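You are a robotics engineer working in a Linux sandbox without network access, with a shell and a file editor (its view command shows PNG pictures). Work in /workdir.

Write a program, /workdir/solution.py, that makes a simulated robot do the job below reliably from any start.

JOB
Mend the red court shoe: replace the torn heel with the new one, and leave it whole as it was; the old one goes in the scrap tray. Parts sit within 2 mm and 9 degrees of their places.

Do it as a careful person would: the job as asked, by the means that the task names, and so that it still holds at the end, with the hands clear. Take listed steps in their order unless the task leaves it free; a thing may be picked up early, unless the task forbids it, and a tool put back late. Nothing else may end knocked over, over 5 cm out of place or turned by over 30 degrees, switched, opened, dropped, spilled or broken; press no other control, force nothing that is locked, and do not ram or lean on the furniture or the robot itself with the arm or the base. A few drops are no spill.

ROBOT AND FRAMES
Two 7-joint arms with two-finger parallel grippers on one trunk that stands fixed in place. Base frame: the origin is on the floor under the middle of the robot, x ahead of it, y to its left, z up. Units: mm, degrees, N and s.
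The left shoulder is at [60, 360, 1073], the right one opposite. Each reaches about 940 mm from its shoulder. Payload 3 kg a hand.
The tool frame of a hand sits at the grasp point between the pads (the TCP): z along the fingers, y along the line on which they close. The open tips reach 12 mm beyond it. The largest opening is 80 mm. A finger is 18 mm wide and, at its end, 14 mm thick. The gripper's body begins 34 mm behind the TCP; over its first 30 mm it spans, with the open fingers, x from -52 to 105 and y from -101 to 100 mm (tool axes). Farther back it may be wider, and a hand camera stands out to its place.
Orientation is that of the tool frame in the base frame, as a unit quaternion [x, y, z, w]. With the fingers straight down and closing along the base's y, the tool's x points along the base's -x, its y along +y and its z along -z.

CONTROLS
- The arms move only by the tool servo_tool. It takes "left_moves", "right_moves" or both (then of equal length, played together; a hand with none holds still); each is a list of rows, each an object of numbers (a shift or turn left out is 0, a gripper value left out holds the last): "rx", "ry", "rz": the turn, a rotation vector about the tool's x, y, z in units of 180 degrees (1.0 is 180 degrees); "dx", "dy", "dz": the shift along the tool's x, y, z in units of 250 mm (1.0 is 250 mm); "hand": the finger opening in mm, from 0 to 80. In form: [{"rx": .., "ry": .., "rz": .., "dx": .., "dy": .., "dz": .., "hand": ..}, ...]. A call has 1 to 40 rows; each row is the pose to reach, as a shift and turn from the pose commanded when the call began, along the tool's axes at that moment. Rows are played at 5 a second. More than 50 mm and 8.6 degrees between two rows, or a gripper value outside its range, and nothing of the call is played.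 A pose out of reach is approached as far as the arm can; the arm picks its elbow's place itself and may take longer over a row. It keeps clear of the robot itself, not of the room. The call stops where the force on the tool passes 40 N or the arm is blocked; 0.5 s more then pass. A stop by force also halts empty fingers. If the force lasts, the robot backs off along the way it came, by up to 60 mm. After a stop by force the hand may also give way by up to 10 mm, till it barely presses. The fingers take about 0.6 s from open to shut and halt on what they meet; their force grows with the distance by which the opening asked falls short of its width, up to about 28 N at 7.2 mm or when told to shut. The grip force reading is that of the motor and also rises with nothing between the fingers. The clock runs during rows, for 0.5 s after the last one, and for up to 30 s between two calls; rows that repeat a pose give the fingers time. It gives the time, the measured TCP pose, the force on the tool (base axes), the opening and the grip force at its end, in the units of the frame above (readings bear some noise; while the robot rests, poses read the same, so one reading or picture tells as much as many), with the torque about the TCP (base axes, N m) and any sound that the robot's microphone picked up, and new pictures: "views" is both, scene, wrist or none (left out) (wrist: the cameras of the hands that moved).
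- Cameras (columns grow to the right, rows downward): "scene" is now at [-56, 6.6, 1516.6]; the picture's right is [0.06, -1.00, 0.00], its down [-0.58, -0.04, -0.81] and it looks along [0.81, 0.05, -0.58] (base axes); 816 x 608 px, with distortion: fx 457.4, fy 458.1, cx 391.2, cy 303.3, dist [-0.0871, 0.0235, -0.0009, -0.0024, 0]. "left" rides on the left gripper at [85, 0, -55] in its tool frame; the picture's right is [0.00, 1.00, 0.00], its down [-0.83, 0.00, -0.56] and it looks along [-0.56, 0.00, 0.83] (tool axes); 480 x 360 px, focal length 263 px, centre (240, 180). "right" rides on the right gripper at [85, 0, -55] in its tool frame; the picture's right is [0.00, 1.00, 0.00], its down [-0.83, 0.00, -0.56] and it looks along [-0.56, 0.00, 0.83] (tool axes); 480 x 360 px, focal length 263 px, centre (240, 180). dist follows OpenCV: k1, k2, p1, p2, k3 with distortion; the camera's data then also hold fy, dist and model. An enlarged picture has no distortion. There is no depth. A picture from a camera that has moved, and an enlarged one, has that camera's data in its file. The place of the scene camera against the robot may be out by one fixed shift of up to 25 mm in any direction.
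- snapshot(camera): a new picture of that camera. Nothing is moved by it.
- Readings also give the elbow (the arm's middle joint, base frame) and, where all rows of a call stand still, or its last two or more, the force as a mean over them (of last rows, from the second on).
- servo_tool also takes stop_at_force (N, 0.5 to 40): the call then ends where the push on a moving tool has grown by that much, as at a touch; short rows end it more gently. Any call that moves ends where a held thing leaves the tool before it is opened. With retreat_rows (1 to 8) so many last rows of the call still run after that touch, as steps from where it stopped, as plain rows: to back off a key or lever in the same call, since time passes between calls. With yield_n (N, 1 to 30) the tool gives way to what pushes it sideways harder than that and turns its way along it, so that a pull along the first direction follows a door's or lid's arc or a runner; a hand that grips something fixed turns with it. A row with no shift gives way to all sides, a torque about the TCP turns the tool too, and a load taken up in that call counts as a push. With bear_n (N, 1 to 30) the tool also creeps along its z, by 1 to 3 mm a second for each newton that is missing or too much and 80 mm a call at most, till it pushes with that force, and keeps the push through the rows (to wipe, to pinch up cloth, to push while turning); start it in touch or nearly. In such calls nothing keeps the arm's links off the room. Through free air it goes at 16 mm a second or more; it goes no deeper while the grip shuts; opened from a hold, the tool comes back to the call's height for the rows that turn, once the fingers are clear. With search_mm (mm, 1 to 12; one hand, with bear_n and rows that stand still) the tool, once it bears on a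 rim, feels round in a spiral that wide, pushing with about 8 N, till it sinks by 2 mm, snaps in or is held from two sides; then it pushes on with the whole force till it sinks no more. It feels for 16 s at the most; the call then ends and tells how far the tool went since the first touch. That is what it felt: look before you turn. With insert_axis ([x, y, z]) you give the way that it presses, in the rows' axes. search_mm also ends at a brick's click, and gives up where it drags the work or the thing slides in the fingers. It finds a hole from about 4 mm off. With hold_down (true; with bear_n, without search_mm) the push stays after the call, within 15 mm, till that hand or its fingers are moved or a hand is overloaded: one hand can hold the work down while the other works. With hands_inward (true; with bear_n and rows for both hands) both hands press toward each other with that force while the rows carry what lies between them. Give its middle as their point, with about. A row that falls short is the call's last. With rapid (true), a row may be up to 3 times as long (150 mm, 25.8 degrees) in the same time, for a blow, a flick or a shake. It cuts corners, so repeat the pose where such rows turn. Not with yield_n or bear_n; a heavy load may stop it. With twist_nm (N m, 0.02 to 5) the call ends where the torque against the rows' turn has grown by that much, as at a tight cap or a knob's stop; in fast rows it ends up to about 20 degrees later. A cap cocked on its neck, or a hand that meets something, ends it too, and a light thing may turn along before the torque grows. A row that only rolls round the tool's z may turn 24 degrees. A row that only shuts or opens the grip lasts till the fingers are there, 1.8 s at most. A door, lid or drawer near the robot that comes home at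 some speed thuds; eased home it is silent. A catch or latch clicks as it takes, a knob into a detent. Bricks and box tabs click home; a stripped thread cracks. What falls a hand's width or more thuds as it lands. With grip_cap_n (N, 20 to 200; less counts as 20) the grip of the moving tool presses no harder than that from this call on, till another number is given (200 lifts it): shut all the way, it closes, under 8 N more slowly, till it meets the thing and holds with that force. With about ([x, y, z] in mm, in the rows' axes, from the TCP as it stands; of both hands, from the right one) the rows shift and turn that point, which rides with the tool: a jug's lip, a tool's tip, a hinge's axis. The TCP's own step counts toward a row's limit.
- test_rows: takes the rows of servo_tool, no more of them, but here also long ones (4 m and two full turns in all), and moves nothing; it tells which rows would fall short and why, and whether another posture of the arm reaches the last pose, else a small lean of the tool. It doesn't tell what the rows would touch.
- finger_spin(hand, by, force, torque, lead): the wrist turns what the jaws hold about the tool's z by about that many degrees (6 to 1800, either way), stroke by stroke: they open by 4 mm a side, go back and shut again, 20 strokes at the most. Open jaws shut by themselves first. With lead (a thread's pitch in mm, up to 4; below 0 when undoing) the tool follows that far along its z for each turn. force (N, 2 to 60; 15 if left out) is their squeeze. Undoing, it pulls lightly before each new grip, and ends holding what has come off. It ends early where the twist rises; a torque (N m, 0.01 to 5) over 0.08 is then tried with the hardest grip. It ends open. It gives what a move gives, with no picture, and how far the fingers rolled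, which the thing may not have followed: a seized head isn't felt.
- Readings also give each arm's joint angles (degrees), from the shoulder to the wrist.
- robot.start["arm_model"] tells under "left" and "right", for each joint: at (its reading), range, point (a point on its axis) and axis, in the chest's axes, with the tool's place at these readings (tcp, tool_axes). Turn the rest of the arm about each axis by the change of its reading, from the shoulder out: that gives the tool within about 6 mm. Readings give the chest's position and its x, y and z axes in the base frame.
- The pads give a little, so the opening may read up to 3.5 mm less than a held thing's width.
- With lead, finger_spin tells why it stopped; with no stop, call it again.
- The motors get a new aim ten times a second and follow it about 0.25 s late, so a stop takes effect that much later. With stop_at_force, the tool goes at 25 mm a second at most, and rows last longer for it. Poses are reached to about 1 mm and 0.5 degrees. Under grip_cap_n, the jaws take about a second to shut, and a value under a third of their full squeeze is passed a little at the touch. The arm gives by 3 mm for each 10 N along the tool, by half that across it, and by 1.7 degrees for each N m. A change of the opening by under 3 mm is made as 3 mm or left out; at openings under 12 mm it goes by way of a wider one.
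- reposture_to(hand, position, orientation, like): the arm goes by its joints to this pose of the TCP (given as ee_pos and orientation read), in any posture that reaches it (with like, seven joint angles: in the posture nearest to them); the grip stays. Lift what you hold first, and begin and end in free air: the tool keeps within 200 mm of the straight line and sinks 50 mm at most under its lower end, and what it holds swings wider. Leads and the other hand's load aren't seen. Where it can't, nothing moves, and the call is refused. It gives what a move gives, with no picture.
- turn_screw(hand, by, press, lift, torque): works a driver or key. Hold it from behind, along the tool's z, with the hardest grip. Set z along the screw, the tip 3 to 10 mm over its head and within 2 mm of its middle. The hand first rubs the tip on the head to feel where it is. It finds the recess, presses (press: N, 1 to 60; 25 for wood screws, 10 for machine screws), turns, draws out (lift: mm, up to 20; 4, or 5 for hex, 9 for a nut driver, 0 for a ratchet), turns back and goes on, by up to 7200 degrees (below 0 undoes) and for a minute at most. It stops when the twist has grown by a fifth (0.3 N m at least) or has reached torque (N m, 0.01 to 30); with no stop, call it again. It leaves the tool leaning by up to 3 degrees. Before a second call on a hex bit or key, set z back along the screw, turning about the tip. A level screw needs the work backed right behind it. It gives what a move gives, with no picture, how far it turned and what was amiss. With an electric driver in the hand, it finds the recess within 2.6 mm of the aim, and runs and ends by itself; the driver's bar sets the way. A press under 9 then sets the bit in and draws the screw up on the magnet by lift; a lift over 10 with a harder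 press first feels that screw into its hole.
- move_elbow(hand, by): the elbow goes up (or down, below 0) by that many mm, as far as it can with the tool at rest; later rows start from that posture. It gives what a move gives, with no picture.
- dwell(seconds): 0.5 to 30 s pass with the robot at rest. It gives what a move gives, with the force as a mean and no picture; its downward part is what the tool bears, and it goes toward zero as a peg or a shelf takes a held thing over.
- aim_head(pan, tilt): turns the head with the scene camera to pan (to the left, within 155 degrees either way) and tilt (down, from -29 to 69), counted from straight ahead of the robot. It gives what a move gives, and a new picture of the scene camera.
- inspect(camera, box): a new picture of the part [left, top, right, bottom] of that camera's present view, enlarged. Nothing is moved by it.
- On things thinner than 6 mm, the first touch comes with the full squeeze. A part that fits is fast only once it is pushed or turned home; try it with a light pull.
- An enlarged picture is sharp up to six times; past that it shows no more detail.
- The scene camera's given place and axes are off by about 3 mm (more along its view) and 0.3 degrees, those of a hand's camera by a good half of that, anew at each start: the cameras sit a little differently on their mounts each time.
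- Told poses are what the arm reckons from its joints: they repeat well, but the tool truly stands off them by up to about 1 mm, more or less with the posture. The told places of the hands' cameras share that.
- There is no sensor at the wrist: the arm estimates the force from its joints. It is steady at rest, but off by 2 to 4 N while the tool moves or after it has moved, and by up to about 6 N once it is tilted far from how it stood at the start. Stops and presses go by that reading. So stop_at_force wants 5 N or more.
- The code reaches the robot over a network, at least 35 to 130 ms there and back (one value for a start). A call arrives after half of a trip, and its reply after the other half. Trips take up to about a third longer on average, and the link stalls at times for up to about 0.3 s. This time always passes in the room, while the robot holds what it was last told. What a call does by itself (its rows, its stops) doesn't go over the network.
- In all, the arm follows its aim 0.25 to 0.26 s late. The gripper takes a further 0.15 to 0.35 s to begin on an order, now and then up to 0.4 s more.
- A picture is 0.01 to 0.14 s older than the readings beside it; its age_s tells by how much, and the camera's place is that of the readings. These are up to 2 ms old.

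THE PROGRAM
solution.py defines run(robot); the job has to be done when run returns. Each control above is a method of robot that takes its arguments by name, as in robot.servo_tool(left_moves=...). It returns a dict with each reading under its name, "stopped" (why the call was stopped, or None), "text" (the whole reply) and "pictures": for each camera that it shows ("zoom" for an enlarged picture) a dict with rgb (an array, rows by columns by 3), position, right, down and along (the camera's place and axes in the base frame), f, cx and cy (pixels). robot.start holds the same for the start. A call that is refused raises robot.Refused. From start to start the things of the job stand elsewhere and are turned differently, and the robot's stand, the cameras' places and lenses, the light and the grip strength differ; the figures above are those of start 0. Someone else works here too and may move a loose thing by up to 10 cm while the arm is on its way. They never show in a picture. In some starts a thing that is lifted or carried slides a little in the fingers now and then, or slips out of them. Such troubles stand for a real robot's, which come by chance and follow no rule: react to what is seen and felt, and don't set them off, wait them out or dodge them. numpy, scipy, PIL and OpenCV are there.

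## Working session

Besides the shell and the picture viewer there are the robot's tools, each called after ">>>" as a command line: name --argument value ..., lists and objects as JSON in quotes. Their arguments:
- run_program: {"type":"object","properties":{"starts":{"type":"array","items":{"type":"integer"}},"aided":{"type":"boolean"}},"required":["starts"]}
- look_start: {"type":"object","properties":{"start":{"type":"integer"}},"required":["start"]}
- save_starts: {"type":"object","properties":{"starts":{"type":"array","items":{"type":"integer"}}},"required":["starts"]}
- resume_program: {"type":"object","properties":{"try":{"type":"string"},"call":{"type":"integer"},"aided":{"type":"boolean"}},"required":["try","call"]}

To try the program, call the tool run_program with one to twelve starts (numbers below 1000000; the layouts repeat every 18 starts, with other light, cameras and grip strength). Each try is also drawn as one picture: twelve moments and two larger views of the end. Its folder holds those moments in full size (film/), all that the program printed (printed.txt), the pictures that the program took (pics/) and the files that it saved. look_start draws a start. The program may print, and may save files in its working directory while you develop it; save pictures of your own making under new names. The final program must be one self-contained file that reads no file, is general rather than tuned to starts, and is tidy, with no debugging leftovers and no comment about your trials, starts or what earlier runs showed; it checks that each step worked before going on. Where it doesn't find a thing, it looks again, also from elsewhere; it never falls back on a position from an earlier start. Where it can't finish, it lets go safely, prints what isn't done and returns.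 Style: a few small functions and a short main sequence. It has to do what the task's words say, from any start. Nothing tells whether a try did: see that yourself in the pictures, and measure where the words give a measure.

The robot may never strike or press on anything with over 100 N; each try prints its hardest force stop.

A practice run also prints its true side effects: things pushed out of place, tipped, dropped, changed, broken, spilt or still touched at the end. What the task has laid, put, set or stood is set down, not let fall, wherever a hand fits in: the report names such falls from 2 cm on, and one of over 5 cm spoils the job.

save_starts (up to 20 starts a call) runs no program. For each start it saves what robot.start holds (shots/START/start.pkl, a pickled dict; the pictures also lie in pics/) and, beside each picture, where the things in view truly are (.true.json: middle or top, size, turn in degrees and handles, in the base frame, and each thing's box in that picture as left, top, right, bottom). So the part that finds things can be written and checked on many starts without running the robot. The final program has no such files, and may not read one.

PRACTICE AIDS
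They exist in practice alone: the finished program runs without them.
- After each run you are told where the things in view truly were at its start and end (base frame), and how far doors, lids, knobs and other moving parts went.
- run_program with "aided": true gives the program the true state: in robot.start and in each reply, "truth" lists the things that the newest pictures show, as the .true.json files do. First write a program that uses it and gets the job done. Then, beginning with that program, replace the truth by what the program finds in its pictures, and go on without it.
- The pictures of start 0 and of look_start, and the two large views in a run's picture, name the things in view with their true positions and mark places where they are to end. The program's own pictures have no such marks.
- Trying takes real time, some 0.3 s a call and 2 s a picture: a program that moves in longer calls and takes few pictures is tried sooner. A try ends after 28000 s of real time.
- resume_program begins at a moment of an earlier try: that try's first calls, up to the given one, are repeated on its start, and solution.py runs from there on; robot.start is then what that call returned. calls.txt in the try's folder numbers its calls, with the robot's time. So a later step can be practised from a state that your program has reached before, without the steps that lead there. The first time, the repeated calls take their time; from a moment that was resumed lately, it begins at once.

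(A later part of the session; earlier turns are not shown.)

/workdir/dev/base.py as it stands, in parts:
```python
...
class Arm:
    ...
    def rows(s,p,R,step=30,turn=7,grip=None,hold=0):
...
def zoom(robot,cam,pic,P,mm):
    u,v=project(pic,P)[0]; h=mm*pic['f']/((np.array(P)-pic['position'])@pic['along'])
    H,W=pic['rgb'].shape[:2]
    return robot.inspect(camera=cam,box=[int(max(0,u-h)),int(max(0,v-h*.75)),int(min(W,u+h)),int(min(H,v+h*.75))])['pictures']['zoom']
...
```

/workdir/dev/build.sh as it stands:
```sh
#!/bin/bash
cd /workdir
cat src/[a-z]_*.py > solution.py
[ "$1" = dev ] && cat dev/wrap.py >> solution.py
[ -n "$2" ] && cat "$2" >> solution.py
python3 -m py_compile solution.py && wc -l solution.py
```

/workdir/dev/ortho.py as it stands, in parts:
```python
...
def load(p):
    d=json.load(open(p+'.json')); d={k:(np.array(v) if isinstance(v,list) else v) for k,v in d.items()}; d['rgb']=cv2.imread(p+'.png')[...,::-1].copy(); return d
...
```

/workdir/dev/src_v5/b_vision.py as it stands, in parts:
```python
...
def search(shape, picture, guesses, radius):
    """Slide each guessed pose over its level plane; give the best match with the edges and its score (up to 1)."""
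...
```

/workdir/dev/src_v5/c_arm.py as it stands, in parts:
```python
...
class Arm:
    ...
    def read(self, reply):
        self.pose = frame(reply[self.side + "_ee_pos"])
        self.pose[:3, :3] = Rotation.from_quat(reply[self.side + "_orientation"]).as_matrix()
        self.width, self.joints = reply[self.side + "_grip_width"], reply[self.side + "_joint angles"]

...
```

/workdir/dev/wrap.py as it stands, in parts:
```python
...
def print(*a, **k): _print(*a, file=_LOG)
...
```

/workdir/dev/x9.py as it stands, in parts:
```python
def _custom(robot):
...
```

>>> run_program --starts '[73,76,81]' --aided true

```text
start 73: the program ran to its end; ended at 184 s after 98 calls; force stops 0; side effects: none; picture: runs/059_start73/film.png
truly, at the start (base frame, mm): new heel middle [719.0, 233.0, 873.0], turned -90.0 degrees; small heel tip middle [761.0, -27.0, 1006.0], turned 90.0 degrees; torn heel middle [761.0, -26.0, 984.0], turned 90.0 degrees; scrap tray top [731.0, -136.0, 854.0], turned -87.0 degrees; red court shoe middle [762.0, 65.0, 945.0], turned 90.0 degrees; scrap tray middle [731.0, -136.0, 864.0], turned -87.0 degrees; drilled block middle [656.0, 93.0, 862.0], turned -93.0 degrees
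truly, at the end (base frame, mm): new heel middle [725.0, 227.0, 873.0], turned -94.0 degrees; small heel tip middle [761.0, -27.0, 1006.0], turned 90.0 degrees; torn heel middle [761.0, -26.0, 984.0], turned 90.0 degrees; scrap tray top [731.0, -136.0, 854.0], turned -87.0 degrees; red court shoe middle [762.0, 65.0, 945.0], turned 90.0 degrees; drilled block middle [656.0, 93.0, 862.0], turned -93.0 degrees; leaflet middle [940.0, 107.0, 983.0], turned -90.0 degrees; top stock chest drawer middle [755.0, 150.0, 723.0], slid to 0.0 (shut 0.0, open 343.0); scrap tray middle [731.0, -136.0, 864.0], turned -87.0 degrees; second stock chest drawer middle [755.0, 150.0, 547.0], slid to 0.0 (shut 0.0, open 343.0)
truly, parts that move: top stock chest drawer slides from 0 (shut) to 343 (open) mm: 0 at the start, 0 to 0 on the way, 0 at the end; second stock chest drawer slides from 0 (shut) to 343 (open) mm: 0 at the start, 0 to 0 on the way, 0 at the end
['l29.1', 'slipped', 'l29.4', 'l29.1', 'slipped', 'l29.4', 'slipped']

start 76: the program ran to its end; ended at 213 s after 107 calls; force stops 0; side effects: none; picture: runs/059_start76/film.png
truly, at the start (base frame, mm): new heel middle [676.0, 137.0, 873.0], turned -27.0 degrees; small heel tip middle [711.0, -176.0, 1006.0], turned 90.0 degrees; torn heel middle [711.0, -176.0, 984.0], turned 90.0 degrees; scrap tray top [702.0, -279.0, 854.0], turned -86.0 degrees; red court shoe middle [712.0, -85.0, 945.0], turned 90.0 degrees
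truly, at the end (base frame, mm): new heel middle [645.0, 164.0, 873.0], turned -49.0 degrees; small heel tip middle [711.0, -176.0, 1006.0], turned 90.0 degrees; torn heel middle [711.0, -176.0, 984.0], turned 90.0 degrees; scrap tray top [702.0, -279.0, 854.0], turned -86.0 degrees; red court shoe middle [712.0, -85.0, 945.0], turned 90.0 degrees; drilled block middle [606.0, -144.0, 862.0], turned -67.0 degrees; top stock chest drawer middle [705.0, 0.0, 723.0], slid to 0.0 (shut 0.0, open 343.0); leaflet middle [899.0, -102.0, 983.0], turned -90.0 degrees; scrap tray middle [702.0, -279.0, 864.0], turned -86.0 degrees; second stock chest drawer middle [705.0, 0.0, 547.0], slid to 0.0 (shut 0.0, open 343.0)
truly, parts that move: top stock chest drawer slides from 0 (shut) to 343 (open) mm: 0 at the start, 0 to 0 on the way, 0 at the end; second stock chest drawer slides from 0 (shut) to 343 (open) mm: 0 at the start, 0 to 0 on the way, 0 at the end
['is not ', 'r29.9', 'l29.9', 'l29.9', 'l29.7', 'l29.9', 'slipped']

start 81: the program ran to its end; ended at 204 s after 103 calls; force stops 0; side effects: none; picture: runs/059_start81/film.png
truly, at the start (base frame, mm): new heel middle [683.0, 289.0, 873.0], turned 65.0 degrees; small heel tip middle [711.0, -27.0, 1006.0], turned 90.0 degrees; torn heel middle [711.0, -26.0, 984.0], turned 90.0 degrees; scrap tray top [637.0, -130.0, 854.0], turned -91.0 degrees; red court shoe middle [712.0, 65.0, 945.0], turned 90.0 degrees; scrap tray middle [637.0, -130.0, 864.0], turned -91.0 degrees
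truly, at the end (base frame, mm): new heel middle [684.0, 291.0, 873.0], turned 75.0 degrees; small heel tip middle [711.0, -27.0, 1006.0], turned 90.0 degrees; torn heel middle [711.0, -26.0, 984.0], turned 90.0 degrees; scrap tray top [637.0, -130.0, 854.0], turned -91.0 degrees; red court shoe middle [712.0, 65.0, 945.0], turned 90.0 degrees; drilled block middle [602.0, 101.0, 862.0], turned -69.0 degrees; leaflet middle [887.0, 147.0, 983.0], turned -93.0 degrees; top stock chest drawer middle [705.0, 150.0, 723.0], slid to 0.0 (shut 0.0, open 343.0); scrap tray middle [637.0, -130.0, 864.0], turned -91.0 degrees; second stock chest drawer middle [705.0, 150.0, 547.0], slid to 0.0 (shut 0.0, open 343.0)
truly, parts that move: top stock chest drawer slides from 0 (shut) to 343 (open) mm: 0 at the start, 0 to 0 on the way, 0 at the end; second stock chest drawer slides from 0 (shut) to 343 (open) mm: 0 at the start, 0 to 0 on the way, 0 at the end
['slipped', 'l29.2', 'l30.4', 'l30.4', 'l29.6', 'l30.0', 'slipped']
```

```bash
cd /workdir; cp dev/src_v5/*.py src/; dev/build.sh; cmp solution.py dev/fallback_v2.py && echo same; cat dev/sum.py
```

```text
985 solution.py
same
import sys,glob,re
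for d in sorted(glob.glob(f'runs/{sys.argv[1]}_*'),key=lambda s:int(s.split('start')[1])):
    L=open(d+'/log.txt').read().split('\n'); out=[]; step=''
    for l in L:
        if l.startswith('== ') and l.split()[1] not in('close_on','insert','set_down'): step=l.split()[1][:9]
        if '!!' in l:
            t=f"{step}:{re.sub('(Setback|the) ','',l.strip()[3:])[:40]}"
            if out and out[-1].rstrip('+')==t: out[-1]+='+'
            else: out.append(t)
        if 'MOVED' in l:
            t='MV '+l.split()[2]+' '+re.sub(r'\.0','',l.split('->')[1].split(' ',2)[2])
            if out and out[-1].startswith('MV'): out[-1]=t
            else: out.append(t)
        if l.startswith('MODE'): out.append(l[5:6])
        if 'Traceback' in l: out.append('TRACEBACK')
    print(d.split('start')[1], 'OK ' if 'mended' in L[-3] else 'BAD', L[-2].split()[-1], 'picks',sum('== close_on' in l for l in L),'pokes',sum((' g5 ' in l or ' g8 ' in l) and 'stopped' in l for l in L),'snap',sum('snap' in l for l in L),'|',' ; '.join(out)[:int(sys.argv[2]) if len(sys.argv)>2 else 500])
```

>>> run_program --starts '[82,83,84,85,86,87,88,89,90,91,92,93]'

```text
start 82: the program ran to its end; ended at 225 s after 110 calls; force stops 0; side effects: none; picture: runs/060_start82/film.png
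truly, at the start (base frame, mm): new heel middle [693.0, 215.0, 873.0], turned 75.0 degrees; small heel tip middle [761.0, -76.0, 1006.0], turned 90.0 degrees; torn heel middle [761.0, -76.0, 984.0], turned 90.0 degrees; scrap tray top [724.0, -190.0, 854.0], turned -94.0 degrees; red court shoe middle [762.0, 15.0, 945.0], turned 90.0 degrees; leaflet middle [944.0, 92.0, 983.0], turned -92.0 degrees
truly, at the end (base frame, mm): new heel middle [762.0, -76.0, 984.0], turned 90.0 degrees; small heel tip middle [762.0, -77.0, 1006.0], turned 91.0 degrees; torn heel middle [723.0, -191.0, 877.0], turned 90.0 degrees; scrap tray top [724.0, -190.0, 854.0], turned -94.0 degrees
truly, parts that move: top stock chest drawer slides from 0 (shut) to 343 (open) mm: 0 at the start, 0 to 0 on the way, 0 at the end; second stock chest drawer slides from 0 (shut) to 343 (open) mm: 0 at the start, 0 to 0 on the way, 0 at the end
The shoe is mended.

start 83: the program ran to its end; ended at 249 s after 116 calls; force stops 0; side effects: none; picture: runs/060_start83/film.png
truly, at the start (base frame, mm): new heel middle [719.0, 189.0, 873.0], turned 88.0 degrees; small heel tip middle [761.0, -76.0, 1006.0], turned 90.0 degrees; torn heel middle [761.0, -76.0, 984.0], turned 90.0 degrees; scrap tray top [722.0, -192.0, 854.0], turned -96.0 degrees; red court shoe middle [762.0, 15.0, 945.0], turned 90.0 degrees; scrap tray middle [722.0, -192.0, 864.0], turned -96.0 degrees; drilled block middle [667.0, 3.0, 862.0], turned -88.0 degrees
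truly, at the end (base frame, mm): new heel middle [761.0, -76.0, 984.0], turned 90.0 degrees; small heel tip middle [761.0, -77.0, 1006.0], turned 89.0 degrees; torn heel middle [721.0, -193.0, 877.0], turned 90.0 degrees; scrap tray top [722.0, -192.0, 854.0], turned -96.0 degrees
truly, parts that move: top stock chest drawer slides from 0 (shut) to 343 (open) mm: 0 at the start, 0 to 0 on the way, 0 at the end; second stock chest drawer slides from 0 (shut) to 343 (open) mm: 0 at the start, 0 to 0 on the way, 0 at the end
Trying to put the new heel over the post: the new heel is hard to get at.
The shoe is mended.

start 84: the program ran to its end; ended at 238 s after 116 calls; force stops 0; side effects: none; picture: runs/060_start84/film.png
truly, at the start (base frame, mm): new heel middle [710.0, 162.0, 873.0], turned 54.0 degrees; small heel tip middle [761.0, -126.0, 1006.0], turned 90.0 degrees; torn heel middle [761.0, -126.0, 984.0], turned 90.0 degrees; scrap tray top [736.0, -233.0, 854.0], turned -94.0 degrees; red court shoe middle [762.0, -35.0, 945.0], turned 90.0 degrees; scrap tray middle [736.0, -233.0, 864.0], turned -94.0 degrees; drilled block middle [649.0, -97.0, 862.0], turned -83.0 degrees
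truly, at the end (base frame, mm): new heel middle [761.0, -126.0, 984.0], turned 90.0 degrees; small heel tip middle [761.0, -127.0, 1006.0], turned 88.0 degrees; torn heel middle [736.0, -234.0, 877.0], turned 61.0 degrees; scrap tray top [736.0, -233.0, 854.0], turned -94.0 degrees
truly, parts that move: top stock chest drawer slides from 0 (shut) to 343 (open) mm: 0 at the start, 0 to 0 on the way, 0 at the end; second stock chest drawer slides from 0 (shut) to 343 (open) mm: 0 at the start, 0 to 0 on the way, 0 at the end
Trying to put the new heel over the post: the new heel is hard to get at.
The shoe is mended.

start 85: the program ran to its end; ended at 256 s after 128 calls; force stops 0; side effects: none; picture: runs/060_start85/film.png
truly, at the start (base frame, mm): new heel middle [627.0, 203.0, 873.0], turned 150.0 degrees; small heel tip middle [711.0, -77.0, 1006.0], turned 90.0 degrees; torn heel middle [711.0, -76.0, 984.0], turned 90.0 degrees; scrap tray top [675.0, -190.0, 854.0], turned -87.0 degrees; red court shoe middle [712.0, 15.0, 945.0], turned 90.0 degrees; scrap tray middle [675.0, -190.0, 864.0], turned -87.0 degrees; drilled block middle [614.0, 39.0, 862.0], turned -104.0 degrees
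truly, at the end (base frame, mm): new heel middle [712.0, -76.0, 984.0], turned 91.0 degrees; small heel tip middle [711.0, -77.0, 1006.0], turned 89.0 degrees; torn heel middle [676.0, -195.0, 877.0], turned 90.0 degrees; scrap tray top [675.0, -190.0, 854.0], turned -87.0 degrees
truly, parts that move: top stock chest drawer slides from 0 (shut) to 343 (open) mm: 0 at the start, 0 to 0 on the way, 0 at the end; second stock chest drawer slides from 0 (shut) to 343 (open) mm: 0 at the start, 0 to 0 on the way, 0 at the end
Trying to put the new heel over the post: the new heel is hard to get at.
The shoe is mended.

start 86: the program ran to its end; ended at 246 s after 116 calls; force stops 0; side effects: none; picture: runs/060_start86/film.png
truly, at the start (base frame, mm): new heel middle [678.0, 218.0, 873.0], turned -96.0 degrees; small heel tip middle [711.0, -77.0, 1006.0], turned 90.0 degrees; torn heel middle [711.0, -76.0, 984.0], turned 90.0 degrees; scrap tray top [670.0, -181.0, 854.0], turned -87.0 degrees; red court shoe middle [712.0, 15.0, 945.0], turned 90.0 degrees; drilled block middle [611.0, -3.0, 862.0], turned -79.0 degrees
truly, at the end (base frame, mm): new heel middle [711.0, -76.0, 984.0], turned 90.0 degrees; small heel tip middle [712.0, -77.0, 1006.0], turned 89.0 degrees; torn heel middle [670.0, -180.0, 877.0], turned 90.0 degrees; scrap tray top [670.0, -181.0, 854.0], turned -87.0 degrees
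truly, parts that move: top stock chest drawer slides from 0 (shut) to 343 (open) mm: 0 at the start, 0 to 0 on the way, 0 at the end; second stock chest drawer slides from 0 (shut) to 343 (open) mm: 0 at the start, 0 to 0 on the way, 0 at the end
Trying to put the new heel over the post: the new heel is hard to get at.
The shoe is mended.

start 87: the program ran to its end; ended at 240 s after 116 calls; force stops 0; side effects: none; picture: runs/060_start87/film.png
truly, at the start (base frame, mm): new heel middle [738.0, 201.0, 873.0], turned -55.0 degrees; small heel tip middle [761.0, -76.0, 1006.0], turned 90.0 degrees; torn heel middle [761.0, -76.0, 984.0], turned 90.0 degrees; scrap tray top [703.0, -177.0, 854.0], turned -94.0 degrees; red court shoe middle [762.0, 15.0, 945.0], turned 90.0 degrees
truly, at the end (base frame, mm): new heel middle [760.0, -76.0, 984.0], turned 90.0 degrees; small heel tip middle [761.0, -77.0, 1006.0], turned 89.0 degrees; torn heel middle [703.0, -177.0, 877.0], turned 91.0 degrees; scrap tray top [703.0, -177.0, 854.0], turned -94.0 degrees
truly, parts that move: top stock chest drawer slides from 0 (shut) to 343 (open) mm: 0 at the start, 0 to 0 on the way, 0 at the end; second stock chest drawer slides from 0 (shut) to 343 (open) mm: 0 at the start, 0 to 0 on the way, 0 at the end
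Trying to put the new heel over the post: the new heel is hard to get at.
The shoe is mended.

start 88: the program ran to its end; ended at 245 s after 116 calls; force stops 0; side effects: none; picture: runs/060_start88/film.png
truly, at the start (base frame, mm): new heel middle [671.0, 118.0, 873.0], turned 171.0 degrees; small heel tip middle [761.0, -27.0, 1006.0], turned 90.0 degrees; torn heel middle [761.0, -26.0, 984.0], turned 90.0 degrees; scrap tray top [715.0, -127.0, 854.0], turned -91.0 degrees; red court shoe middle [762.0, 65.0, 945.0], turned 90.0 degrees
truly, at the end (base frame, mm): new heel middle [762.0, -26.0, 984.0], turned 90.0 degrees; small heel tip middle [761.0, -27.0, 1006.0], turned 89.0 degrees; torn heel middle [715.0, -128.0, 877.0], turned 90.0 degrees; scrap tray top [715.0, -127.0, 854.0], turned -91.0 degrees
truly, parts that move: top stock chest drawer slides from 0 (shut) to 343 (open) mm: 0 at the start, 0 to 0 on the way, 0 at the end; second stock chest drawer slides from 0 (shut) to 343 (open) mm: 0 at the start, 0 to 0 on the way, 0 at the end
Trying to put the new heel over the post: the new heel is hard to get at.
The shoe is mended.

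start 89: the program ran to its end; ended at 469 s after 226 calls; force stops 0; side effects: re worn on the floor; re worn was dropped, not set down; picture: runs/060_start89/film.png
truly, at the start (base frame, mm): new heel middle [767.0, 153.0, 873.0], turned -15.0 degrees; small heel tip middle [761.0, -126.0, 1006.0], turned 90.0 degrees; torn heel middle [761.0, -126.0, 984.0], turned 90.0 degrees; scrap tray top [711.0, -236.0, 854.0], turned -84.0 degrees; red court shoe middle [762.0, -35.0, 945.0], turned 90.0 degrees
truly, at the end (base frame, mm): new heel middle [762.0, -126.0, 984.0], turned 90.0 degrees; small heel tip middle [762.0, -127.0, 1006.0], turned 89.0 degrees; torn heel middle [481.0, -112.0, 23.0], turned 103.0 degrees; scrap tray top [711.0, -236.0, 854.0], turned -84.0 degrees
truly, parts that move: top stock chest drawer slides from 0 (shut) to 343 (open) mm: 0 at the start, 0 to 0 on the way, 0 at the end; second stock chest drawer slides from 0 (shut) to 343 (open) mm: 0 at the start, 0 to 0 on the way, 0 at the end
Trying to put the torn heel into the scrap tray: the torn heel slipped out of the right hand.
Trying to put the torn heel into the scrap tray: the fingers did not get hold of the torn heel.
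Trying to put the torn heel into the scrap tray: the torn heel is not where it was.
Trying to put the torn heel into the scrap tray: the torn heel is not where it was.
Trying to put the torn heel into the scrap tray: the torn heel is not where it was.
Trying to put the torn heel into the scrap tray: the torn heel is not to be seen.
Trying to put the new heel over the post: the new heel is hard to get at.
Not done: put the torn heel into the scrap tray.

start 90: the program ran to its end; ended at 204 s after 102 calls; force stops 0; side effects: none; picture: runs/060_start90/film.png
truly, at the start (base frame, mm): new heel middle [657.0, 95.0, 873.0], turned -39.0 degrees; small heel tip middle [761.0, -127.0, 1006.0], turned 90.0 degrees; torn heel middle [761.0, -126.0, 984.0], turned 90.0 degrees; scrap tray top [700.0, -228.0, 854.0], turned -93.0 degrees
truly, at the end (base frame, mm): new heel middle [762.0, -127.0, 984.0], turned 90.0 degrees; small heel tip middle [761.0, -127.0, 1006.0], turned 89.0 degrees; torn heel middle [699.0, -230.0, 877.0], turned 90.0 degrees; scrap tray top [700.0, -228.0, 854.0], turned -93.0 degrees
truly, parts that move: top stock chest drawer slides from 0 (shut) to 343 (open) mm: 0 at the start, 0 to 0 on the way, 0 at the end; second stock chest drawer slides from 0 (shut) to 343 (open) mm: 0 at the start, 0 to 0 on the way, 0 at the end
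The shoe is mended.

start 91: the program ran to its end; ended at 264 s after 122 calls; force stops 0; side effects: none; picture: runs/060_start91/film.png
truly, at the start (base frame, mm): new heel middle [719.0, 233.0, 873.0], turned -90.0 degrees; small heel tip middle [761.0, -27.0, 1006.0], turned 90.0 degrees; torn heel middle [761.0, -26.0, 984.0], turned 90.0 degrees; scrap tray top [731.0, -136.0, 854.0], turned -87.0 degrees; scrap tray middle [731.0, -136.0, 864.0], turned -87.0 degrees; red court shoe middle [762.0, 65.0, 945.0], turned 90.0 degrees
truly, at the end (base frame, mm): new heel middle [762.0, -26.0, 984.0], turned 91.0 degrees; small heel tip middle [761.0, -27.0, 1006.0], turned 89.0 degrees; torn heel middle [731.0, -136.0, 877.0], turned 91.0 degrees; scrap tray top [731.0, -136.0, 854.0], turned -87.0 degrees
truly, parts that move: top stock chest drawer slides from 0 (shut) to 343 (open) mm: 0 at the start, 0 to 0 on the way, 0 at the end; second stock chest drawer slides from 0 (shut) to 343 (open) mm: 0 at the start, 0 to 0 on the way, 0 at the end
Trying to put the new heel over the post: the new heel is hard to get at.
The shoe is mended.

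start 92: the program ran to its end; ended at 245 s after 126 calls; force stops 0; side effects: none; picture: runs/060_start92/film.png
truly, at the start (base frame, mm): new heel middle [614.0, 83.0, 873.0], turned 123.0 degrees; small heel tip middle [711.0, -77.0, 1006.0], turned 90.0 degrees; torn heel middle [711.0, -76.0, 984.0], turned 90.0 degrees; scrap tray top [665.0, -190.0, 854.0], turned -91.0 degrees; red court shoe middle [712.0, 15.0, 945.0], turned 90.0 degrees; leaflet middle [880.0, 47.0, 983.0], turned -88.0 degrees
truly, at the end (base frame, mm): new heel middle [714.0, -76.0, 984.0], turned 91.0 degrees; small heel tip middle [714.0, -76.0, 1006.0], turned 90.0 degrees; torn heel middle [666.0, -199.0, 877.0], turned 90.0 degrees; scrap tray top [665.0, -190.0, 854.0], turned -91.0 degrees
truly, parts that move: top stock chest drawer slides from 0 (shut) to 343 (open) mm: 0 at the start, 0 to 0 on the way, 0 at the end; second stock chest drawer slides from 0 (shut) to 343 (open) mm: 0 at the start, 0 to 0 on the way, 0 at the end
Trying to put the new heel over the post: the new heel lies otherwise than it seemed.
Trying to put the new heel over the post: the new heel is hard to get at.
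The shoe is mended.

start 93: the program ran to its end; ended at 208 s after 102 calls; force stops 0; side effects: none; picture: runs/060_start93/film.png
truly, at the start (base frame, mm): new heel middle [606.0, 148.0, 873.0], turned -50.0 degrees; small heel tip middle [711.0, -27.0, 1006.0], turned 90.0 degrees; torn heel middle [711.0, -26.0, 984.0], turned 90.0 degrees; scrap tray top [679.0, -135.0, 854.0], turned -89.0 degrees; red court shoe middle [712.0, 65.0, 945.0], turned 90.0 degrees
truly, at the end (base frame, mm): new heel middle [711.0, -26.0, 984.0], turned 90.0 degrees; small heel tip middle [711.0, -27.0, 1006.0], turned 90.0 degrees; torn heel middle [679.0, -137.0, 877.0], turned 90.0 degrees; scrap tray top [679.0, -135.0, 854.0], turned -89.0 degrees
truly, parts that move: top stock chest drawer slides from 0 (shut) to 343 (open) mm: 0 at the start, 0 to 0 on the way, 0 at the end; second stock chest drawer slides from 0 (shut) to 343 (open) mm: 0 at the start, 0 to 0 on the way, 0 at the end
The shoe is mended.
```

View /workdir/runs/060_start89/film.png

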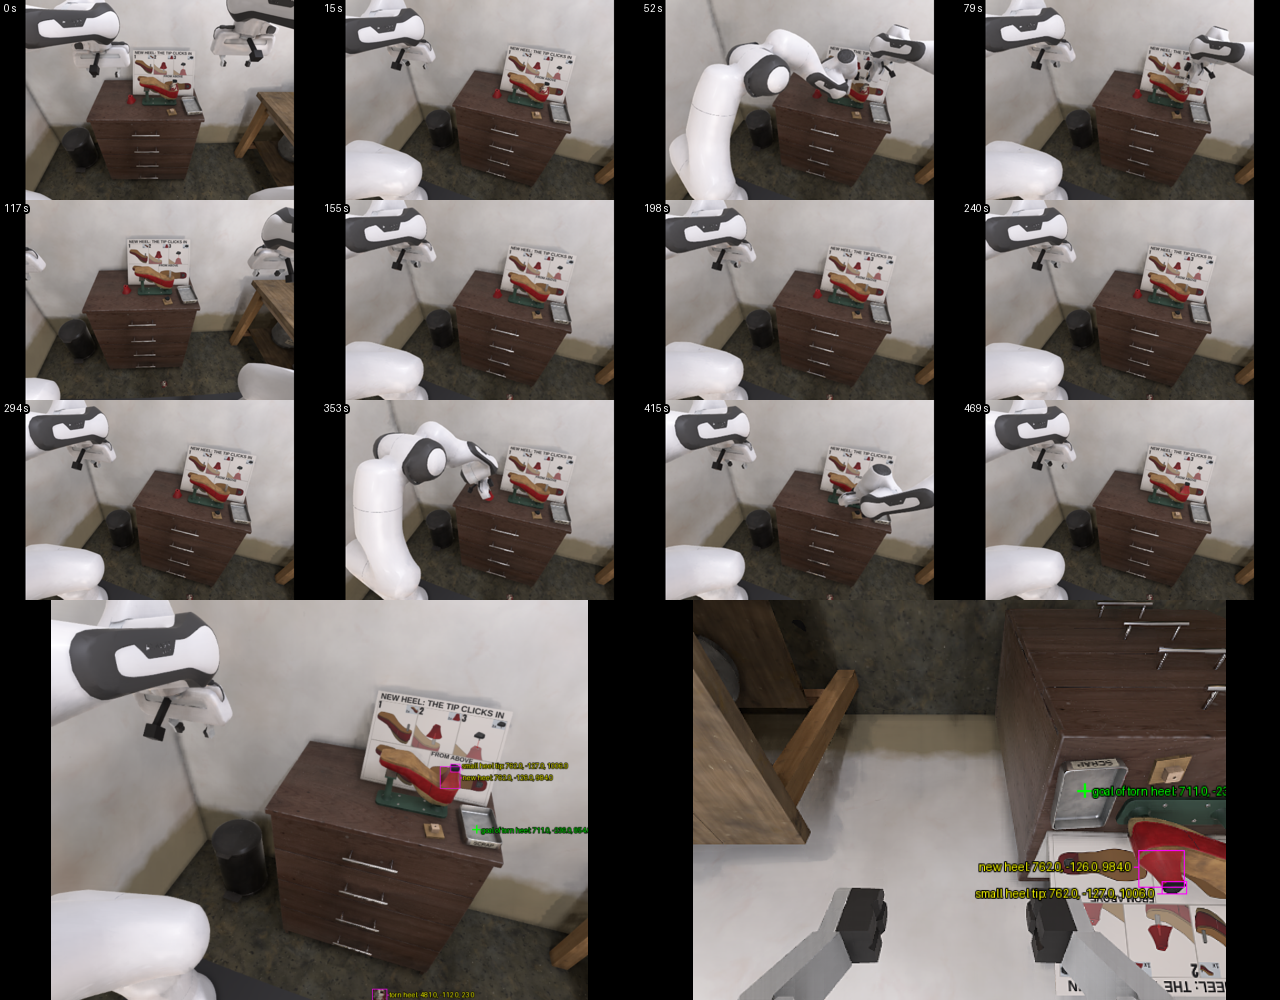

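```bash
cd /workdir; ls runs/060_start89 runs/060_start89/pics | head -80 | tr '\n' ' '; echo; sed -n 45,110p runs/060_start89/calls.txt | cut -c1-200
```

```text
runs/060_start89: calls.txt film film.png pics printed.txt solution.py  runs/060_start89/pics: 000_left.json 000_left.png 000_right.json 000_right.png 000_scene.json 000_scene.png 002_zoom.json 002_zoom.png 005_zoom.json 005_zoom.png 006_scene.json 006_scene.png 007_zoom.json 007_zoom.png 008_scene.json 008_scene.png 009_zoom.json 009_zoom.png 010_scene.json 010_scene.png 011_zoom.json 011_zoom.png 012_scene.json 012_scene.png 013_zoom.json 013_zoom.png 014_scene.json 014_scene.png 015_zoom.json 015_zoom.png 017_zoom.json 017_zoom.png 020_zoom.json 020_zoom.png 022_zoom.json 022_zoom.png 024_zoom.json 024_zoom.png 027_zoom.json 027_zoom.png 044_zoom.json 044_zoom.png 047_zoom.json 047_zoom.png 075_scene.json 075_scene.png 076_zoom.json 076_zoom.png 077_scene.json 077_scene.png 078_zoom.json 078_zoom.png 079_scene.json 079_scene.png 080_zoom.json 080_zoom.png 081_scene.json 081_scene.png 082_zoom.json 082_zoom.png 084_zoom.json 084_zoom.png 087_zoom.json 087_zoom.png 091_zoom.json 091_zoom.png 093_zoom.json 093_zoom.png 097_zoom.json 097_zoom.png 099_zoom.json 
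45 84.9 s servo_tool
46 87.1 s servo_tool
47 90.3 s servo_tool
48 92.2 s servo_tool
49 93.8 s dwell
50 96.0 s servo_tool
51 97.6 s servo_tool
52 99.7 s servo_tool
53 100.7 s servo_tool
54 105.0 s servo_tool
55 107.3 s servo_tool
56 109.7 s servo_tool
57 111.5 s servo_tool
58 116.1 s servo_tool
59 117.4 s aim_head
60 117.5 s inspect
61 121.0 s aim_head
62 121.1 s inspect
63 124.0 s aim_head
64 124.2 s inspect
65 127.0 s aim_head
66 127.1 s inspect
67 131.6 s servo_tool
68 131.7 s inspect
69 135.6 s servo_tool
70 135.7 s inspect
71 141.5 s servo_tool
72 145.5 s servo_tool
73 145.6 s inspect
74 149.7 s servo_tool
75 149.8 s inspect
76 154.8 s servo_tool
77 159.6 s servo_tool
78 159.7 s inspect
79 161.3 s servo_tool
80 161.4 s inspect
81 164.6 s servo_tool
82 164.7 s inspect
83 166.3 s servo_tool
84 166.4 s inspect
85 172.0 s servo_tool
86 173.4 s aim_head
87 173.5 s inspect
88 177.2 s aim_head
89 177.3 s inspect
90 180.3 s aim_head
91 180.4 s inspect
92 183.2 s aim_head
93 183.3 s inspect
94 188.1 s servo_tool
95 188.2 s inspect
96 192.4 s servo_tool
97 192.5 s inspect
98 198.3 s servo_tool
99 202.3 s servo_tool
100 202.4 s inspect
101 206.6 s servo_tool
102 206.7 s inspect
103 211.6 s servo_tool
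104 216.5 s servo_tool
105 216.6 s inspect
106 218.2 s servo_tool
107 218.3 s inspect
108 221.9 s servo_tool
109 222.0 s inspect
110 223.6 s servo_tool
```

```bash
cd /workdir; dev/build.sh dev; cat dev/show.sh
```

```text
1085 solution.py
#!/bin/bash
# show.sh RUN FROM_PATTERN N
sed -n "/$2/,\$p" /workdir/runs/$1/log.txt | grep -v '^Trying\| n[235] g \|^  File' | sed -e 's/stopped in row.*force on.*/STOP/' -e 's/F \[.*\] w/w/' -e 's/  */ /g' -e 's/\[ /[/g' | cut -c1-170 | head -${3:-50}
```

>>> run_program --starts '[89,92]' --aided true

```text
start 89: the program ran to its end; ended at 256 s after 130 calls; force stops 0; side effects: none; picture: runs/061_start89/film.png
truly, at the start (base frame, mm): new heel middle [767.0, 153.0, 873.0], turned -15.0 degrees; small heel tip middle [761.0, -126.0, 1006.0], turned 90.0 degrees; torn heel middle [761.0, -126.0, 984.0], turned 90.0 degrees; scrap tray top [711.0, -236.0, 854.0], turned -84.0 degrees; red court shoe middle [762.0, -35.0, 945.0], turned 90.0 degrees
truly, at the end (base frame, mm): new heel middle [761.0, -126.0, 984.0], turned 89.0 degrees; small heel tip middle [761.0, -127.0, 1006.0], turned 89.0 degrees; torn heel middle [711.0, -237.0, 877.0], turned 91.0 degrees; scrap tray top [711.0, -236.0, 854.0], turned -84.0 degrees
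truly, parts that move: top stock chest drawer slides from 0 (shut) to 343 (open) mm: 0 at the start, 0 to 0 on the way, 0 at the end; second stock chest drawer slides from 0 (shut) to 343 (open) mm: 0 at the start, 0 to 0 on the way, 0 at the end

start 92: the program ran to its end; ended at 249 s after 121 calls; force stops 0; side effects: none; picture: runs/061_start92/film.png
truly, at the start (base frame, mm): new heel middle [614.0, 83.0, 873.0], turned 123.0 degrees; small heel tip middle [711.0, -77.0, 1006.0], turned 90.0 degrees; torn heel middle [711.0, -76.0, 984.0], turned 90.0 degrees; scrap tray top [665.0, -190.0, 854.0], turned -91.0 degrees; red court shoe middle [712.0, 15.0, 945.0], turned 90.0 degrees; leaflet middle [880.0, 47.0, 983.0], turned -88.0 degrees
truly, at the end (base frame, mm): new heel middle [712.0, -76.0, 984.0], turned 91.0 degrees; small heel tip middle [712.0, -77.0, 1006.0], turned 90.0 degrees; torn heel middle [666.0, -192.0, 877.0], turned 90.0 degrees; scrap tray top [665.0, -190.0, 854.0], turned -91.0 degrees
truly, parts that move: top stock chest drawer slides from 0 (shut) to 343 (open) mm: 0 at the start, 0 to 0 on the way, 0 at the end; second stock chest drawer slides from 0 (shut) to 343 (open) mm: 0 at the start, 0 to 0 on the way, 0 at the end
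```

```bash
cd /workdir; python3 dev/sum.py 061; dev/show.sh 061_start89 '== scrap_torn' 40; sed -n 30,48p runs/060_start89/calls.txt | tr '\n' ';'; echo; sed -n 30,55p runs/061_start89/calls.txt | tr '\n' ';'
```

```text
89 OK  255.9 picks 5 pokes 3 snap 1 | fit_new_h:new heel slipped out of left hand ; fit_new_h:new heel is not where it was
92 OK  249.2 picks 5 pokes 3 snap 1 | MV heel [606, 25, 873] y126 t0 ; fit_new_h:new heel is not where it was ; fit_new_h:new heel is hard to get at
== scrap_torn_heel #42 t75
== close_on #43 t78 right turn 0 lean 12 world 89 12
 #45 t84 r n19 g6 [762.3 -128.7 999.2] w 80.0 
 #47 t89 HELD torn heel [0.6 -0.2 15. 0. 0.4] hand z 1066
 match scrap tray r30 merit 0.65 0s [710.8 -237.1 878.1] ypr [-175. -0. -0.] mid [710.8 -237.1 864.1] truth@51 [711. -236. 864.] y-84 t0 [18, 19]
== set_down #51 t94 [710.7 -237.8 900.2] ypr [89.9 0.1 -0.3]
 #53 t99 r n24 g6 [711. -239.4 892.3] w 32.8 STOP
 match torn heel r30 merit 0.56 1s [710.8 -237.3 899.7] ypr [88.1 0. -0. ] mid [710.8 -236.6 876.7] truth@59 [711. -237. 877.] y91 t0 [20, 21]
== fit_new_heel #59 t106
 match new heel r30 merit 0.78 1s [766.1 154.3 895.7] ypr [-14.3 -0. 0. ] mid [766.8 154.1 872.7] truth@64 [767. 153. 873.] y-15 t0 [22, 23]
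== close_on #64 t118 left turn -75 lean 28 world -89 28
 #66 t125 l n19 g6 [766.5 156.1 887.9] w 62.1 
 #68 t129 HELD new heel [4.4 -0.1 13. 0. 75.4] hand z 953
== set_down #68 t129 [693.8 193.4 896.5] ypr [0.1 -0.1 -0. ]
 #69 t132 l n6 g [692.8 195.4 918. ] w 0.0 stopped in row 6 (left hand): the held thing left the tool; the comman 
 #69 t132 HELD new heel [24.3 -0. 38.1 0. 86.2] hand z 918
 !! Setback the new heel slipped out of the left hand
== fit_new_heel #72 t137
 match new heel r30 merit 0.02 1s [748.3 138.8 874.8] ypr [-0.5 46.8 115.8] mid [756.3 159.4 881.1] truth@76 [692. 199. 873.] y11 t0 [24, 25]
 !! Setback the new heel is not where it was
== fit_new_heel #76 t141
 match new heel r100 merit 0.77 2s [688.1 199. 896.5] ypr [11.2 -0. -0. ] mid [688.8 199.1 873.5] truth@79 [692. 199. 873.] y11 t0 [26]
 match new heel r30 merit 0.79 1s [692.2 197.2 896.2] ypr [10.9 0. -0. ] mid [692.9 197.3 873.2] truth@83 [692. 199. 873.] y11 t0 [27, 28]
== close_on #83 t158 right turn 0 lean 21 world 11 21
 #85 t165 r n19 g6 [690.3 197.1 888.6] w 61.8 
 #87 t170 HELD new heel [4.2 1.6 15.3 0. 0.3] hand z 954
 #88 t176 HELD new heel [1.7 0.1 15. 0. -0.1] hand z 1117
 match post's bore r7 merit 0.89 0s [762.1 -128. 1007.3] ypr [89.7 0. 0. ] mid [762.1 -128. 1007. ] [29, 30]
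== insert #91 t178
 #93 t188 r n37 g5 [762.3 -129.6 1016.3] w 32.2 
 #94 t191 r n22 g5 [762. -129.7 999.5] w 32.2 STOP
 match new heel r30 merit 0.63 1s [762. -127.6 1007.2] ypr [89.2 0. 0. ] mid [762. -126.8 984.2] truth@100 [762. -126. 984.] y89 t0 [31, 32]
== fit_tip #100 t198
 match heel tip r30 merit 0.78 1s [657.9 -110.4 874. ] ypr [30.1 0. 0. ] mid [658.2 -110.3 872.2] truth@104 [657. -109. 872.] y30 t0 [33, 34]
== close_on #104 t205 right turn 0 lean 21 world 30 21
 #106 t212 r n19 g6 [656.2 -111.5 889.3] w 50.2 
 #108 t216 HELD heel tip [3.9 2. 16.7 0. 0.1] hand z 954
 #109 t219 HELD heel tip [3. -0.2 17.3 0. -0.4] hand z 1105
 match post's bore r7 merit 0.88 0s [761.8 -128.8 1008. ] ypr [89.7 0. 0. ] mid [761.8 -128.8 1007.7] [35, 36]
== insert #112 t221
30 45.9 s servo_tool;31 47.9 s servo_tool;32 51.9 s servo_tool;33 54.1 s servo_tool;34 59.5 s servo_tool;35 63.3 s servo_tool;36 63.4 s inspect;37 65.0 s servo_tool;38 65.1 s inspect;39 66.8 s servo_tool;40 71.7 s servo_tool;41 73.7 s servo_tool;42 75.3 s servo_tool;43 79.0 s servo_tool;44 80.5 s servo_tool;45 84.9 s servo_tool;46 87.1 s servo_tool;47 90.3 s servo_tool;48 92.2 s servo_tool;
30 45.9 s servo_tool;31 47.9 s servo_tool;32 51.7 s servo_tool;33 53.9 s servo_tool;34 59.3 s servo_tool;35 63.1 s servo_tool;36 63.2 s inspect;37 64.8 s servo_tool;38 64.9 s inspect;39 66.6 s servo_tool;40 71.0 s servo_tool;41 73.0 s servo_tool;42 74.6 s servo_tool;43 78.3 s servo_tool;44 79.3 s servo_tool;45 83.8 s servo_tool;46 86.0 s servo_tool;47 89.2 s servo_tool;48 91.9 s servo_tool;49 92.0 s inspect;50 93.6 s servo_tool;51 93.7 s inspect;52 95.4 s servo_tool;53 99.3 s servo_tool;54 101.5 s servo_tool;55 103.2 s servo_tool;
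```

```bash
cd /workdir; python3 - <<'E'
from PIL import Image
import glob
fs=['runs/060_start89/pics/044_zoom.png','runs/060_start89/pics/047_zoom.png']
print([f.split('/')[-1] for f in sorted(glob.glob('runs/060_start89/pics/*zoom.png'))][8:20])
ims=[Image.open(f) for f in fs]
W=sum(i.width for i in ims); m=Image.new('RGB',(W,max(i.height for i in ims)));x=0
for i in ims: m.paste(i,(x,0)); x+=i.width
m.save('/tmp/m.png'); print(m.size)
E
cat runs/060_start89/pics/047_zoom.json; ls runs/060_start89/film
```

```text
['020_zoom.png', '022_zoom.png', '024_zoom.png', '027_zoom.png', '044_zoom.png', '047_zoom.png', '076_zoom.png', '078_zoom.png', '080_zoom.png', '082_zoom.png', '084_zoom.png', '087_zoom.png']
(960, 360)
{"position": [573.4, -158.7, 969.2], "right": [-0.4968, 0.8679, 0.0043], "down": [0.5932, 0.336, 0.7315], "along": [0.6335, 0.366, -0.6818], "f": 353.0, "cx": 241.3, "cy": 213.5, "age_s": 0.047}00_0s.png
01_15s.png
02_52s.png
03_79s.png
04_117s.png
05_155s.png
06_198s.png
07_240s.png
08_294s.png
09_353s.png
10_415s.png
11_469s.png
```

```bash
cd /workdir; cat > solution.py <<'E'
def run(robot):
    print(robot.start["text"][:400])
    r = robot.aim_head(pan=-10, tilt=50)
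    for o in r["truth"]:
        if "heel" in o["name"]: print(o["name"], o.get("centre"), o.get("tilt"))
    r = robot.snapshot(camera="right")
    for o in r["truth"]:
        if "heel" in o["name"]: print(o["name"], o.get("centre"), o.get("tilt"))
E
```

```text
(no output)
```

>>> resume_program --try "060_start89" --call 48 --aided true

```text
start 89: the program ran to its end; ended at 94 s after 2 calls; force stops 0; side effects: re worn on the floor; re worn was dropped, not set down; picture: runs/062_start89/film.png
truly, at the start (base frame, mm): new heel middle [767.0, 153.0, 873.0], turned -15.0 degrees; small heel tip middle [761.0, -126.0, 1006.0], turned 90.0 degrees; torn heel middle [761.0, -126.0, 984.0], turned 90.0 degrees; scrap tray top [711.0, -236.0, 854.0], turned -84.0 degrees; red court shoe middle [762.0, -35.0, 945.0], turned 90.0 degrees
truly, at the end (base frame, mm): new heel middle [767.0, 153.0, 873.0], turned -15.0 degrees; small heel tip middle [657.0, -108.0, 872.0], turned 30.0 degrees; torn heel middle [481.0, -112.0, 23.0], turned 103.0 degrees; scrap tray top [711.0, -236.0, 854.0], turned -84.0 degrees; red court shoe middle [762.0, -35.0, 945.0], turned 90.0 degrees; scrap tray middle [711.0, -236.0, 864.0], turned -84.0 degrees; drilled block middle [657.0, -108.0, 862.0], turned -78.0 degrees; leaflet middle [930.0, -67.0, 983.0], turned -92.0 degrees; top stock chest drawer middle [755.0, 50.0, 723.0], slid to 0.0 (shut 0.0, open 343.0)
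truly, parts that move: top stock chest drawer slides from 0 (shut) to 343 (open) mm: 0 at the start, 0 to 0 on the way, 0 at the end; second stock chest drawer slides from 0 (shut) to 343 (open) mm: 0 at the start, 0 to 0 on the way, 0 at the end
time: 92.2
left_ee_pos: [440.2, 461.2, 1191.9]
left_orientation: [0.004, 0.995, -0.001, 0.103]
left_contact_force: [0.6, -0.2, -1.0]
left_ft_torque: [0.03, 0.05, -0.11]
left_grip_width: 0.0
left_grasp_force: 15.6
left_joint angles: [-2.1, -38.3, -11.2, 139.0, -4.7, 67.1, -10.7]
left_elbow: [-73.1, 371.0, 1371.1]
right_ee_pos: [694.3, -200.5, 1054.9]
right_orientation: [0.704, -0.702, -0.074, -0.07
new heel [767.0, 153.0, 873.0] 0
small heel tip [657.0, -108.0, 872.0] 0
torn heel [481.0, -112.0, 23.0] 0
new heel [767.0, 153.0, 873.0] 0
small heel tip [657.0, -108.0, 872.0] 0
torn heel [481.0, -112.0, 23.0] 0
```

```bash
cd /workdir; dev/build.sh >/dev/null; dev/show.sh 061_start89 '== find_stand' 16; python3 - <<'E'
import glob,os,re,collections
tot=collections.Counter(); rows=[]
for d in sorted(glob.glob('runs/*_start*')):
    src=open(d+'/solution.py').read() if os.path.exists(d+'/solution.py') else ''
    if '_custom(robot)' in src or 'MODE' in src or 'def fit_tip' not in src: continue
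    t=''.join(open(d+'/'+f).read() for f in('printed.txt','log.txt') if os.path.exists(d+'/'+f))
    deep='-12)' in src and 'handle=(0, 0, -12)' in src
    tot[deep,'n']+=1
    for p in 'torn heel','new heel','heel tip':
        if re.search(p+' slipped',t): tot[deep,p]+=1; rows.append((d[5:],p))
print(tot); print(rows)
E
```

```text
== find_stand #0 t0
 #1 t3 l n11 g [437.4 460.6 1191.6] w 80.0 
 refine finger pads share 0.80 in tool [0. 0. 0.] -> [0.1 0. 2.1] rot [-0. 0. 0.] [1]
 #3 t5 r n8 g [437. -459.8 1192.3] w 80.0 
 refine finger pads share 0.77 in tool [-0. 0. 0.] -> [-1.6 -0.6 -1.8] rot [-0. -0. 0.] [2]
 match shoe stand r100 merit 0.38 0s [766.7 -126. 1007. ] ypr [90. 0. 0.] mid [766.7 -35.5 898.5] [3]
 match leaflet r36 merit 0.12 0s [846.4 -60.7 850. ] ypr [87.7 0. 0. ] mid [908.7 -63.3 982.5] [4]
 match drilled block r100 merit 0.48 0s [661.2 -110.9 874. ] ypr [12.1 0. 0. ] mid [661.2 -110.9 862. ] [5]
 match scrap tray r100 merit 0.29 0s [711.2 -241.5 878. ] ypr [5.4 -0. -0. ] mid [711.2 -241.5 864. ] [6]
 match new heel r100 merit 0.75 2s [770.2 154.5 896. ] ypr [-12.6 -0. -0. ] mid [770.9 154.4 873. ] truth@8 [767. 153. 873.] y-15 t0 [7]
 match scrap tray r100 merit 0.26 0s [711.6 -241.2 878. ] ypr [5.2 -0. 0. ] mid [711.6 -241.2 864. ] [8]
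 match scrap tray r100 merit 0.08 0s [771.4 221.9 878. ] ypr [-2.8 0. -0. ] mid [771.4 221.9 864. ] [9]
 match scrap tray r100 merit 0.08 0s [618.2 138.3 878. ] ypr [89.5 -0. -0. ] mid [618.2 138.3 864. ] [10]
 match scrap tray r100 merit 0.58 0s [711.1 -238.4 878. ] ypr [-174.8 0. 0. ] mid [711.1 -238.4 864. ] truth@16 [711. -236. 864.] y-84 t0 [11]
== find_seat #16 t18
 match heel tip's head r45 merit 0.75 0s [761.7 -127.2 1007.5] ypr [89.5 0. 0. ] mid [761.7 -127. 1011.7] truth@20 [761. -126. 1006.] y90 t0 [12, 13]
Counter({(False, 'n'): 86, (True, 'n'): 34, (False, 'new heel'): 8, (True, 'new heel'): 5, (False, 'torn heel'): 3, (False, 'heel tip'): 2, (True, 'torn heel'): 1})
[('012_start7', 'new heel'), ('012_start8', 'heel tip'), ('016_start28', 'new heel'), ('016_start30', 'new heel'), ('018_start21', 'new heel'), ('019_start22', 'new heel'), ('019_start22', 'heel tip'), ('020_start31', 'torn heel'), ('029_start55', 'new heel'), ('033_start60', 'torn heel'), ('033_start67', 'torn heel'), ('045_start3', 'new heel'), ('045_start7', 'new heel'), ('046_start0', 'new heel'), ('057_start73', 'new heel'), ('057_start76', 'new heel'), ('057_start81', 'new heel'), ('060_start89', 'torn heel'), ('061_start89', 'new heel')]
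```

```bash
cd /workdir; sed -n 1,30p runs/060_start89/calls.txt | tr '\n' ';'; echo; sed -n 1,30p runs/061_start89/calls.txt | tr '\n' ';'; echo; python3 - <<'E'
import json,glob,numpy as np
from PIL import Image
for r in '060','061':
    for f in sorted(glob.glob(f'runs/{r}_start89/pics/0[01]*zoom.json')):
        j=json.load(open(f)); print(r,f[-13:],j['position'],j['along'],round(j['f']),j['cx'],j['cy'])
a=np.array(Image.open('runs/060_start89/pics/017_zoom.png')).astype(int);b=np.array(Image.open('runs/061_start89/pics/017_zoom.png')).astype(int);print(abs(a-b).mean())
E
cat runs/062_start89/printed.txt | head -30; ls runs/062_start89 runs/062_start89/pics
```

```text
1 2.8 s servo_tool;2 2.9 s inspect;3 5.1 s servo_tool;4 5.2 s inspect;5 6.4 s aim_head;6 6.5 s inspect;7 8.0 s aim_head;8 8.1 s inspect;9 12.3 s aim_head;10 12.4 s inspect;11 13.8 s aim_head;12 13.9 s inspect;13 15.3 s aim_head;14 15.4 s inspect;15 18.7 s servo_tool;16 18.8 s inspect;17 22.7 s servo_tool;18 22.8 s inspect;19 24.4 s servo_tool;20 24.5 s inspect;21 26.2 s servo_tool;22 26.3 s inspect;23 27.9 s servo_tool;24 28.1 s inspect;25 34.4 s servo_tool;26 35.6 s servo_tool;27 38.2 s servo_tool;28 40.5 s servo_tool;29 41.5 s servo_tool;30 45.9 s servo_tool;
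1 2.8 s servo_tool;2 2.9 s inspect;3 5.1 s servo_tool;4 5.2 s inspect;5 6.3 s aim_head;6 6.5 s inspect;7 7.9 s aim_head;8 8.0 s inspect;9 12.0 s aim_head;10 12.1 s inspect;11 13.5 s aim_head;12 13.6 s inspect;13 15.0 s aim_head;14 15.1 s inspect;15 18.4 s servo_tool;16 18.5 s inspect;17 22.4 s servo_tool;18 22.6 s inspect;19 24.2 s servo_tool;20 24.3 s inspect;21 26.0 s servo_tool;22 26.1 s inspect;23 27.7 s servo_tool;24 27.8 s inspect;25 34.3 s servo_tool;26 35.5 s servo_tool;27 38.3 s servo_tool;28 40.5 s servo_tool;29 41.5 s servo_tool;30 45.9 s servo_tool;
060 002_zoom.json [342.8, 460.3, 1228.0] [0.7201, -0.0018, -0.6939] 309 240.6 148.9
060 005_zoom.json [342.3, -459.0, 1227.6] [0.7213, 0.0048, -0.6926] 308 241.2 149.3
060 007_zoom.json [-58.8, -0.0, 1510.2] [0.7779, 0.0001, -0.6284] 961 406.8 306.1
060 009_zoom.json [-61.1, -3.5, 1506.0] [0.7511, -0.0253, -0.6597] 1063 410.5 312.2
060 011_zoom.json [-63.3, -24.7, 1507.4] [0.7386, -0.1816, -0.6492] 1805 453.6 311.2
060 013_zoom.json [-61.0, 4.6, 1506.2] [0.7525, 0.0334, -0.6577] 1769 400.5 313.1
060 015_zoom.json [-65.0, 33.1, 1508.7] [0.7292, 0.244, -0.6394] 1544 358.3 303.4
060 017_zoom.json [520.6, -225.4, 1177.7] [0.7214, 0.0036, -0.6926] 434 242.5 296.9
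061 002_zoom.json [342.8, 460.7, 1227.2] [0.7228, -0.0016, -0.6911] 309 240.6 148.9
061 005_zoom.json [342.3, -458.6, 1228.6] [0.72, 0.0038, -0.6939] 308 241.2 149.3
061 007_zoom.json [-58.7, -0.0, 1510.5] [0.7795, 0.0001, -0.6264] 961 406.8 301.9
061 009_zoom.json [-61.0, -3.7, 1506.2] [0.7522, -0.0273, -0.6583] 1067 412.8 308.8
061 011_zoom.json [-63.1, -24.7, 1507.7] [0.7404, -0.1814, -0.6472] 1805 451.8 307.4
061 013_zoom.json [-61.0, 4.8, 1506.3] [0.7525, 0.0347, -0.6576] 1780 400.4 311.2
061 015_zoom.json [-65.0, 33.2, 1508.7] [0.7287, 0.244, -0.6399] 1544 358.3 306.7
061 017_zoom.json [519.9, -225.2, 1177.4] [0.7218, 0.0007, -0.6922] 434 242.5 296.9
2.2513020833333335
time: 92.2
left_ee_pos: [440.2, 461.2, 1191.9]
left_orientation: [0.004, 0.995, -0.001, 0.103]
left_contact_force: [0.6, -0.2, -1.0]
left_ft_torque: [0.03, 0.05, -0.11]
left_grip_width: 0.0
left_grasp_force: 15.6
left_joint angles: [-2.1, -38.3, -11.2, 139.0, -4.7, 67.1, -10.7]
left_elbow: [-73.1, 371.0, 1371.1]
right_ee_pos: [694.3, -200.5, 1054.9]
right_orientation: [0.704, -0.702, -0.074, -0.07
new heel [767.0, 153.0, 873.0] 0
small heel tip [657.0, -108.0, 872.0] 0
torn heel [481.0, -112.0, 23.0] 0
new heel [767.0, 153.0, 873.0] 0
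small heel tip [657.0, -108.0, 872.0] 0
torn heel [481.0, -112.0, 23.0] 0
runs/062_start89:
calls.txt
film
film.png
pics
printed.txt
solution.py

runs/062_start89/pics:
064_scene.json
064_scene.png
065_right.json
065_right.png
```

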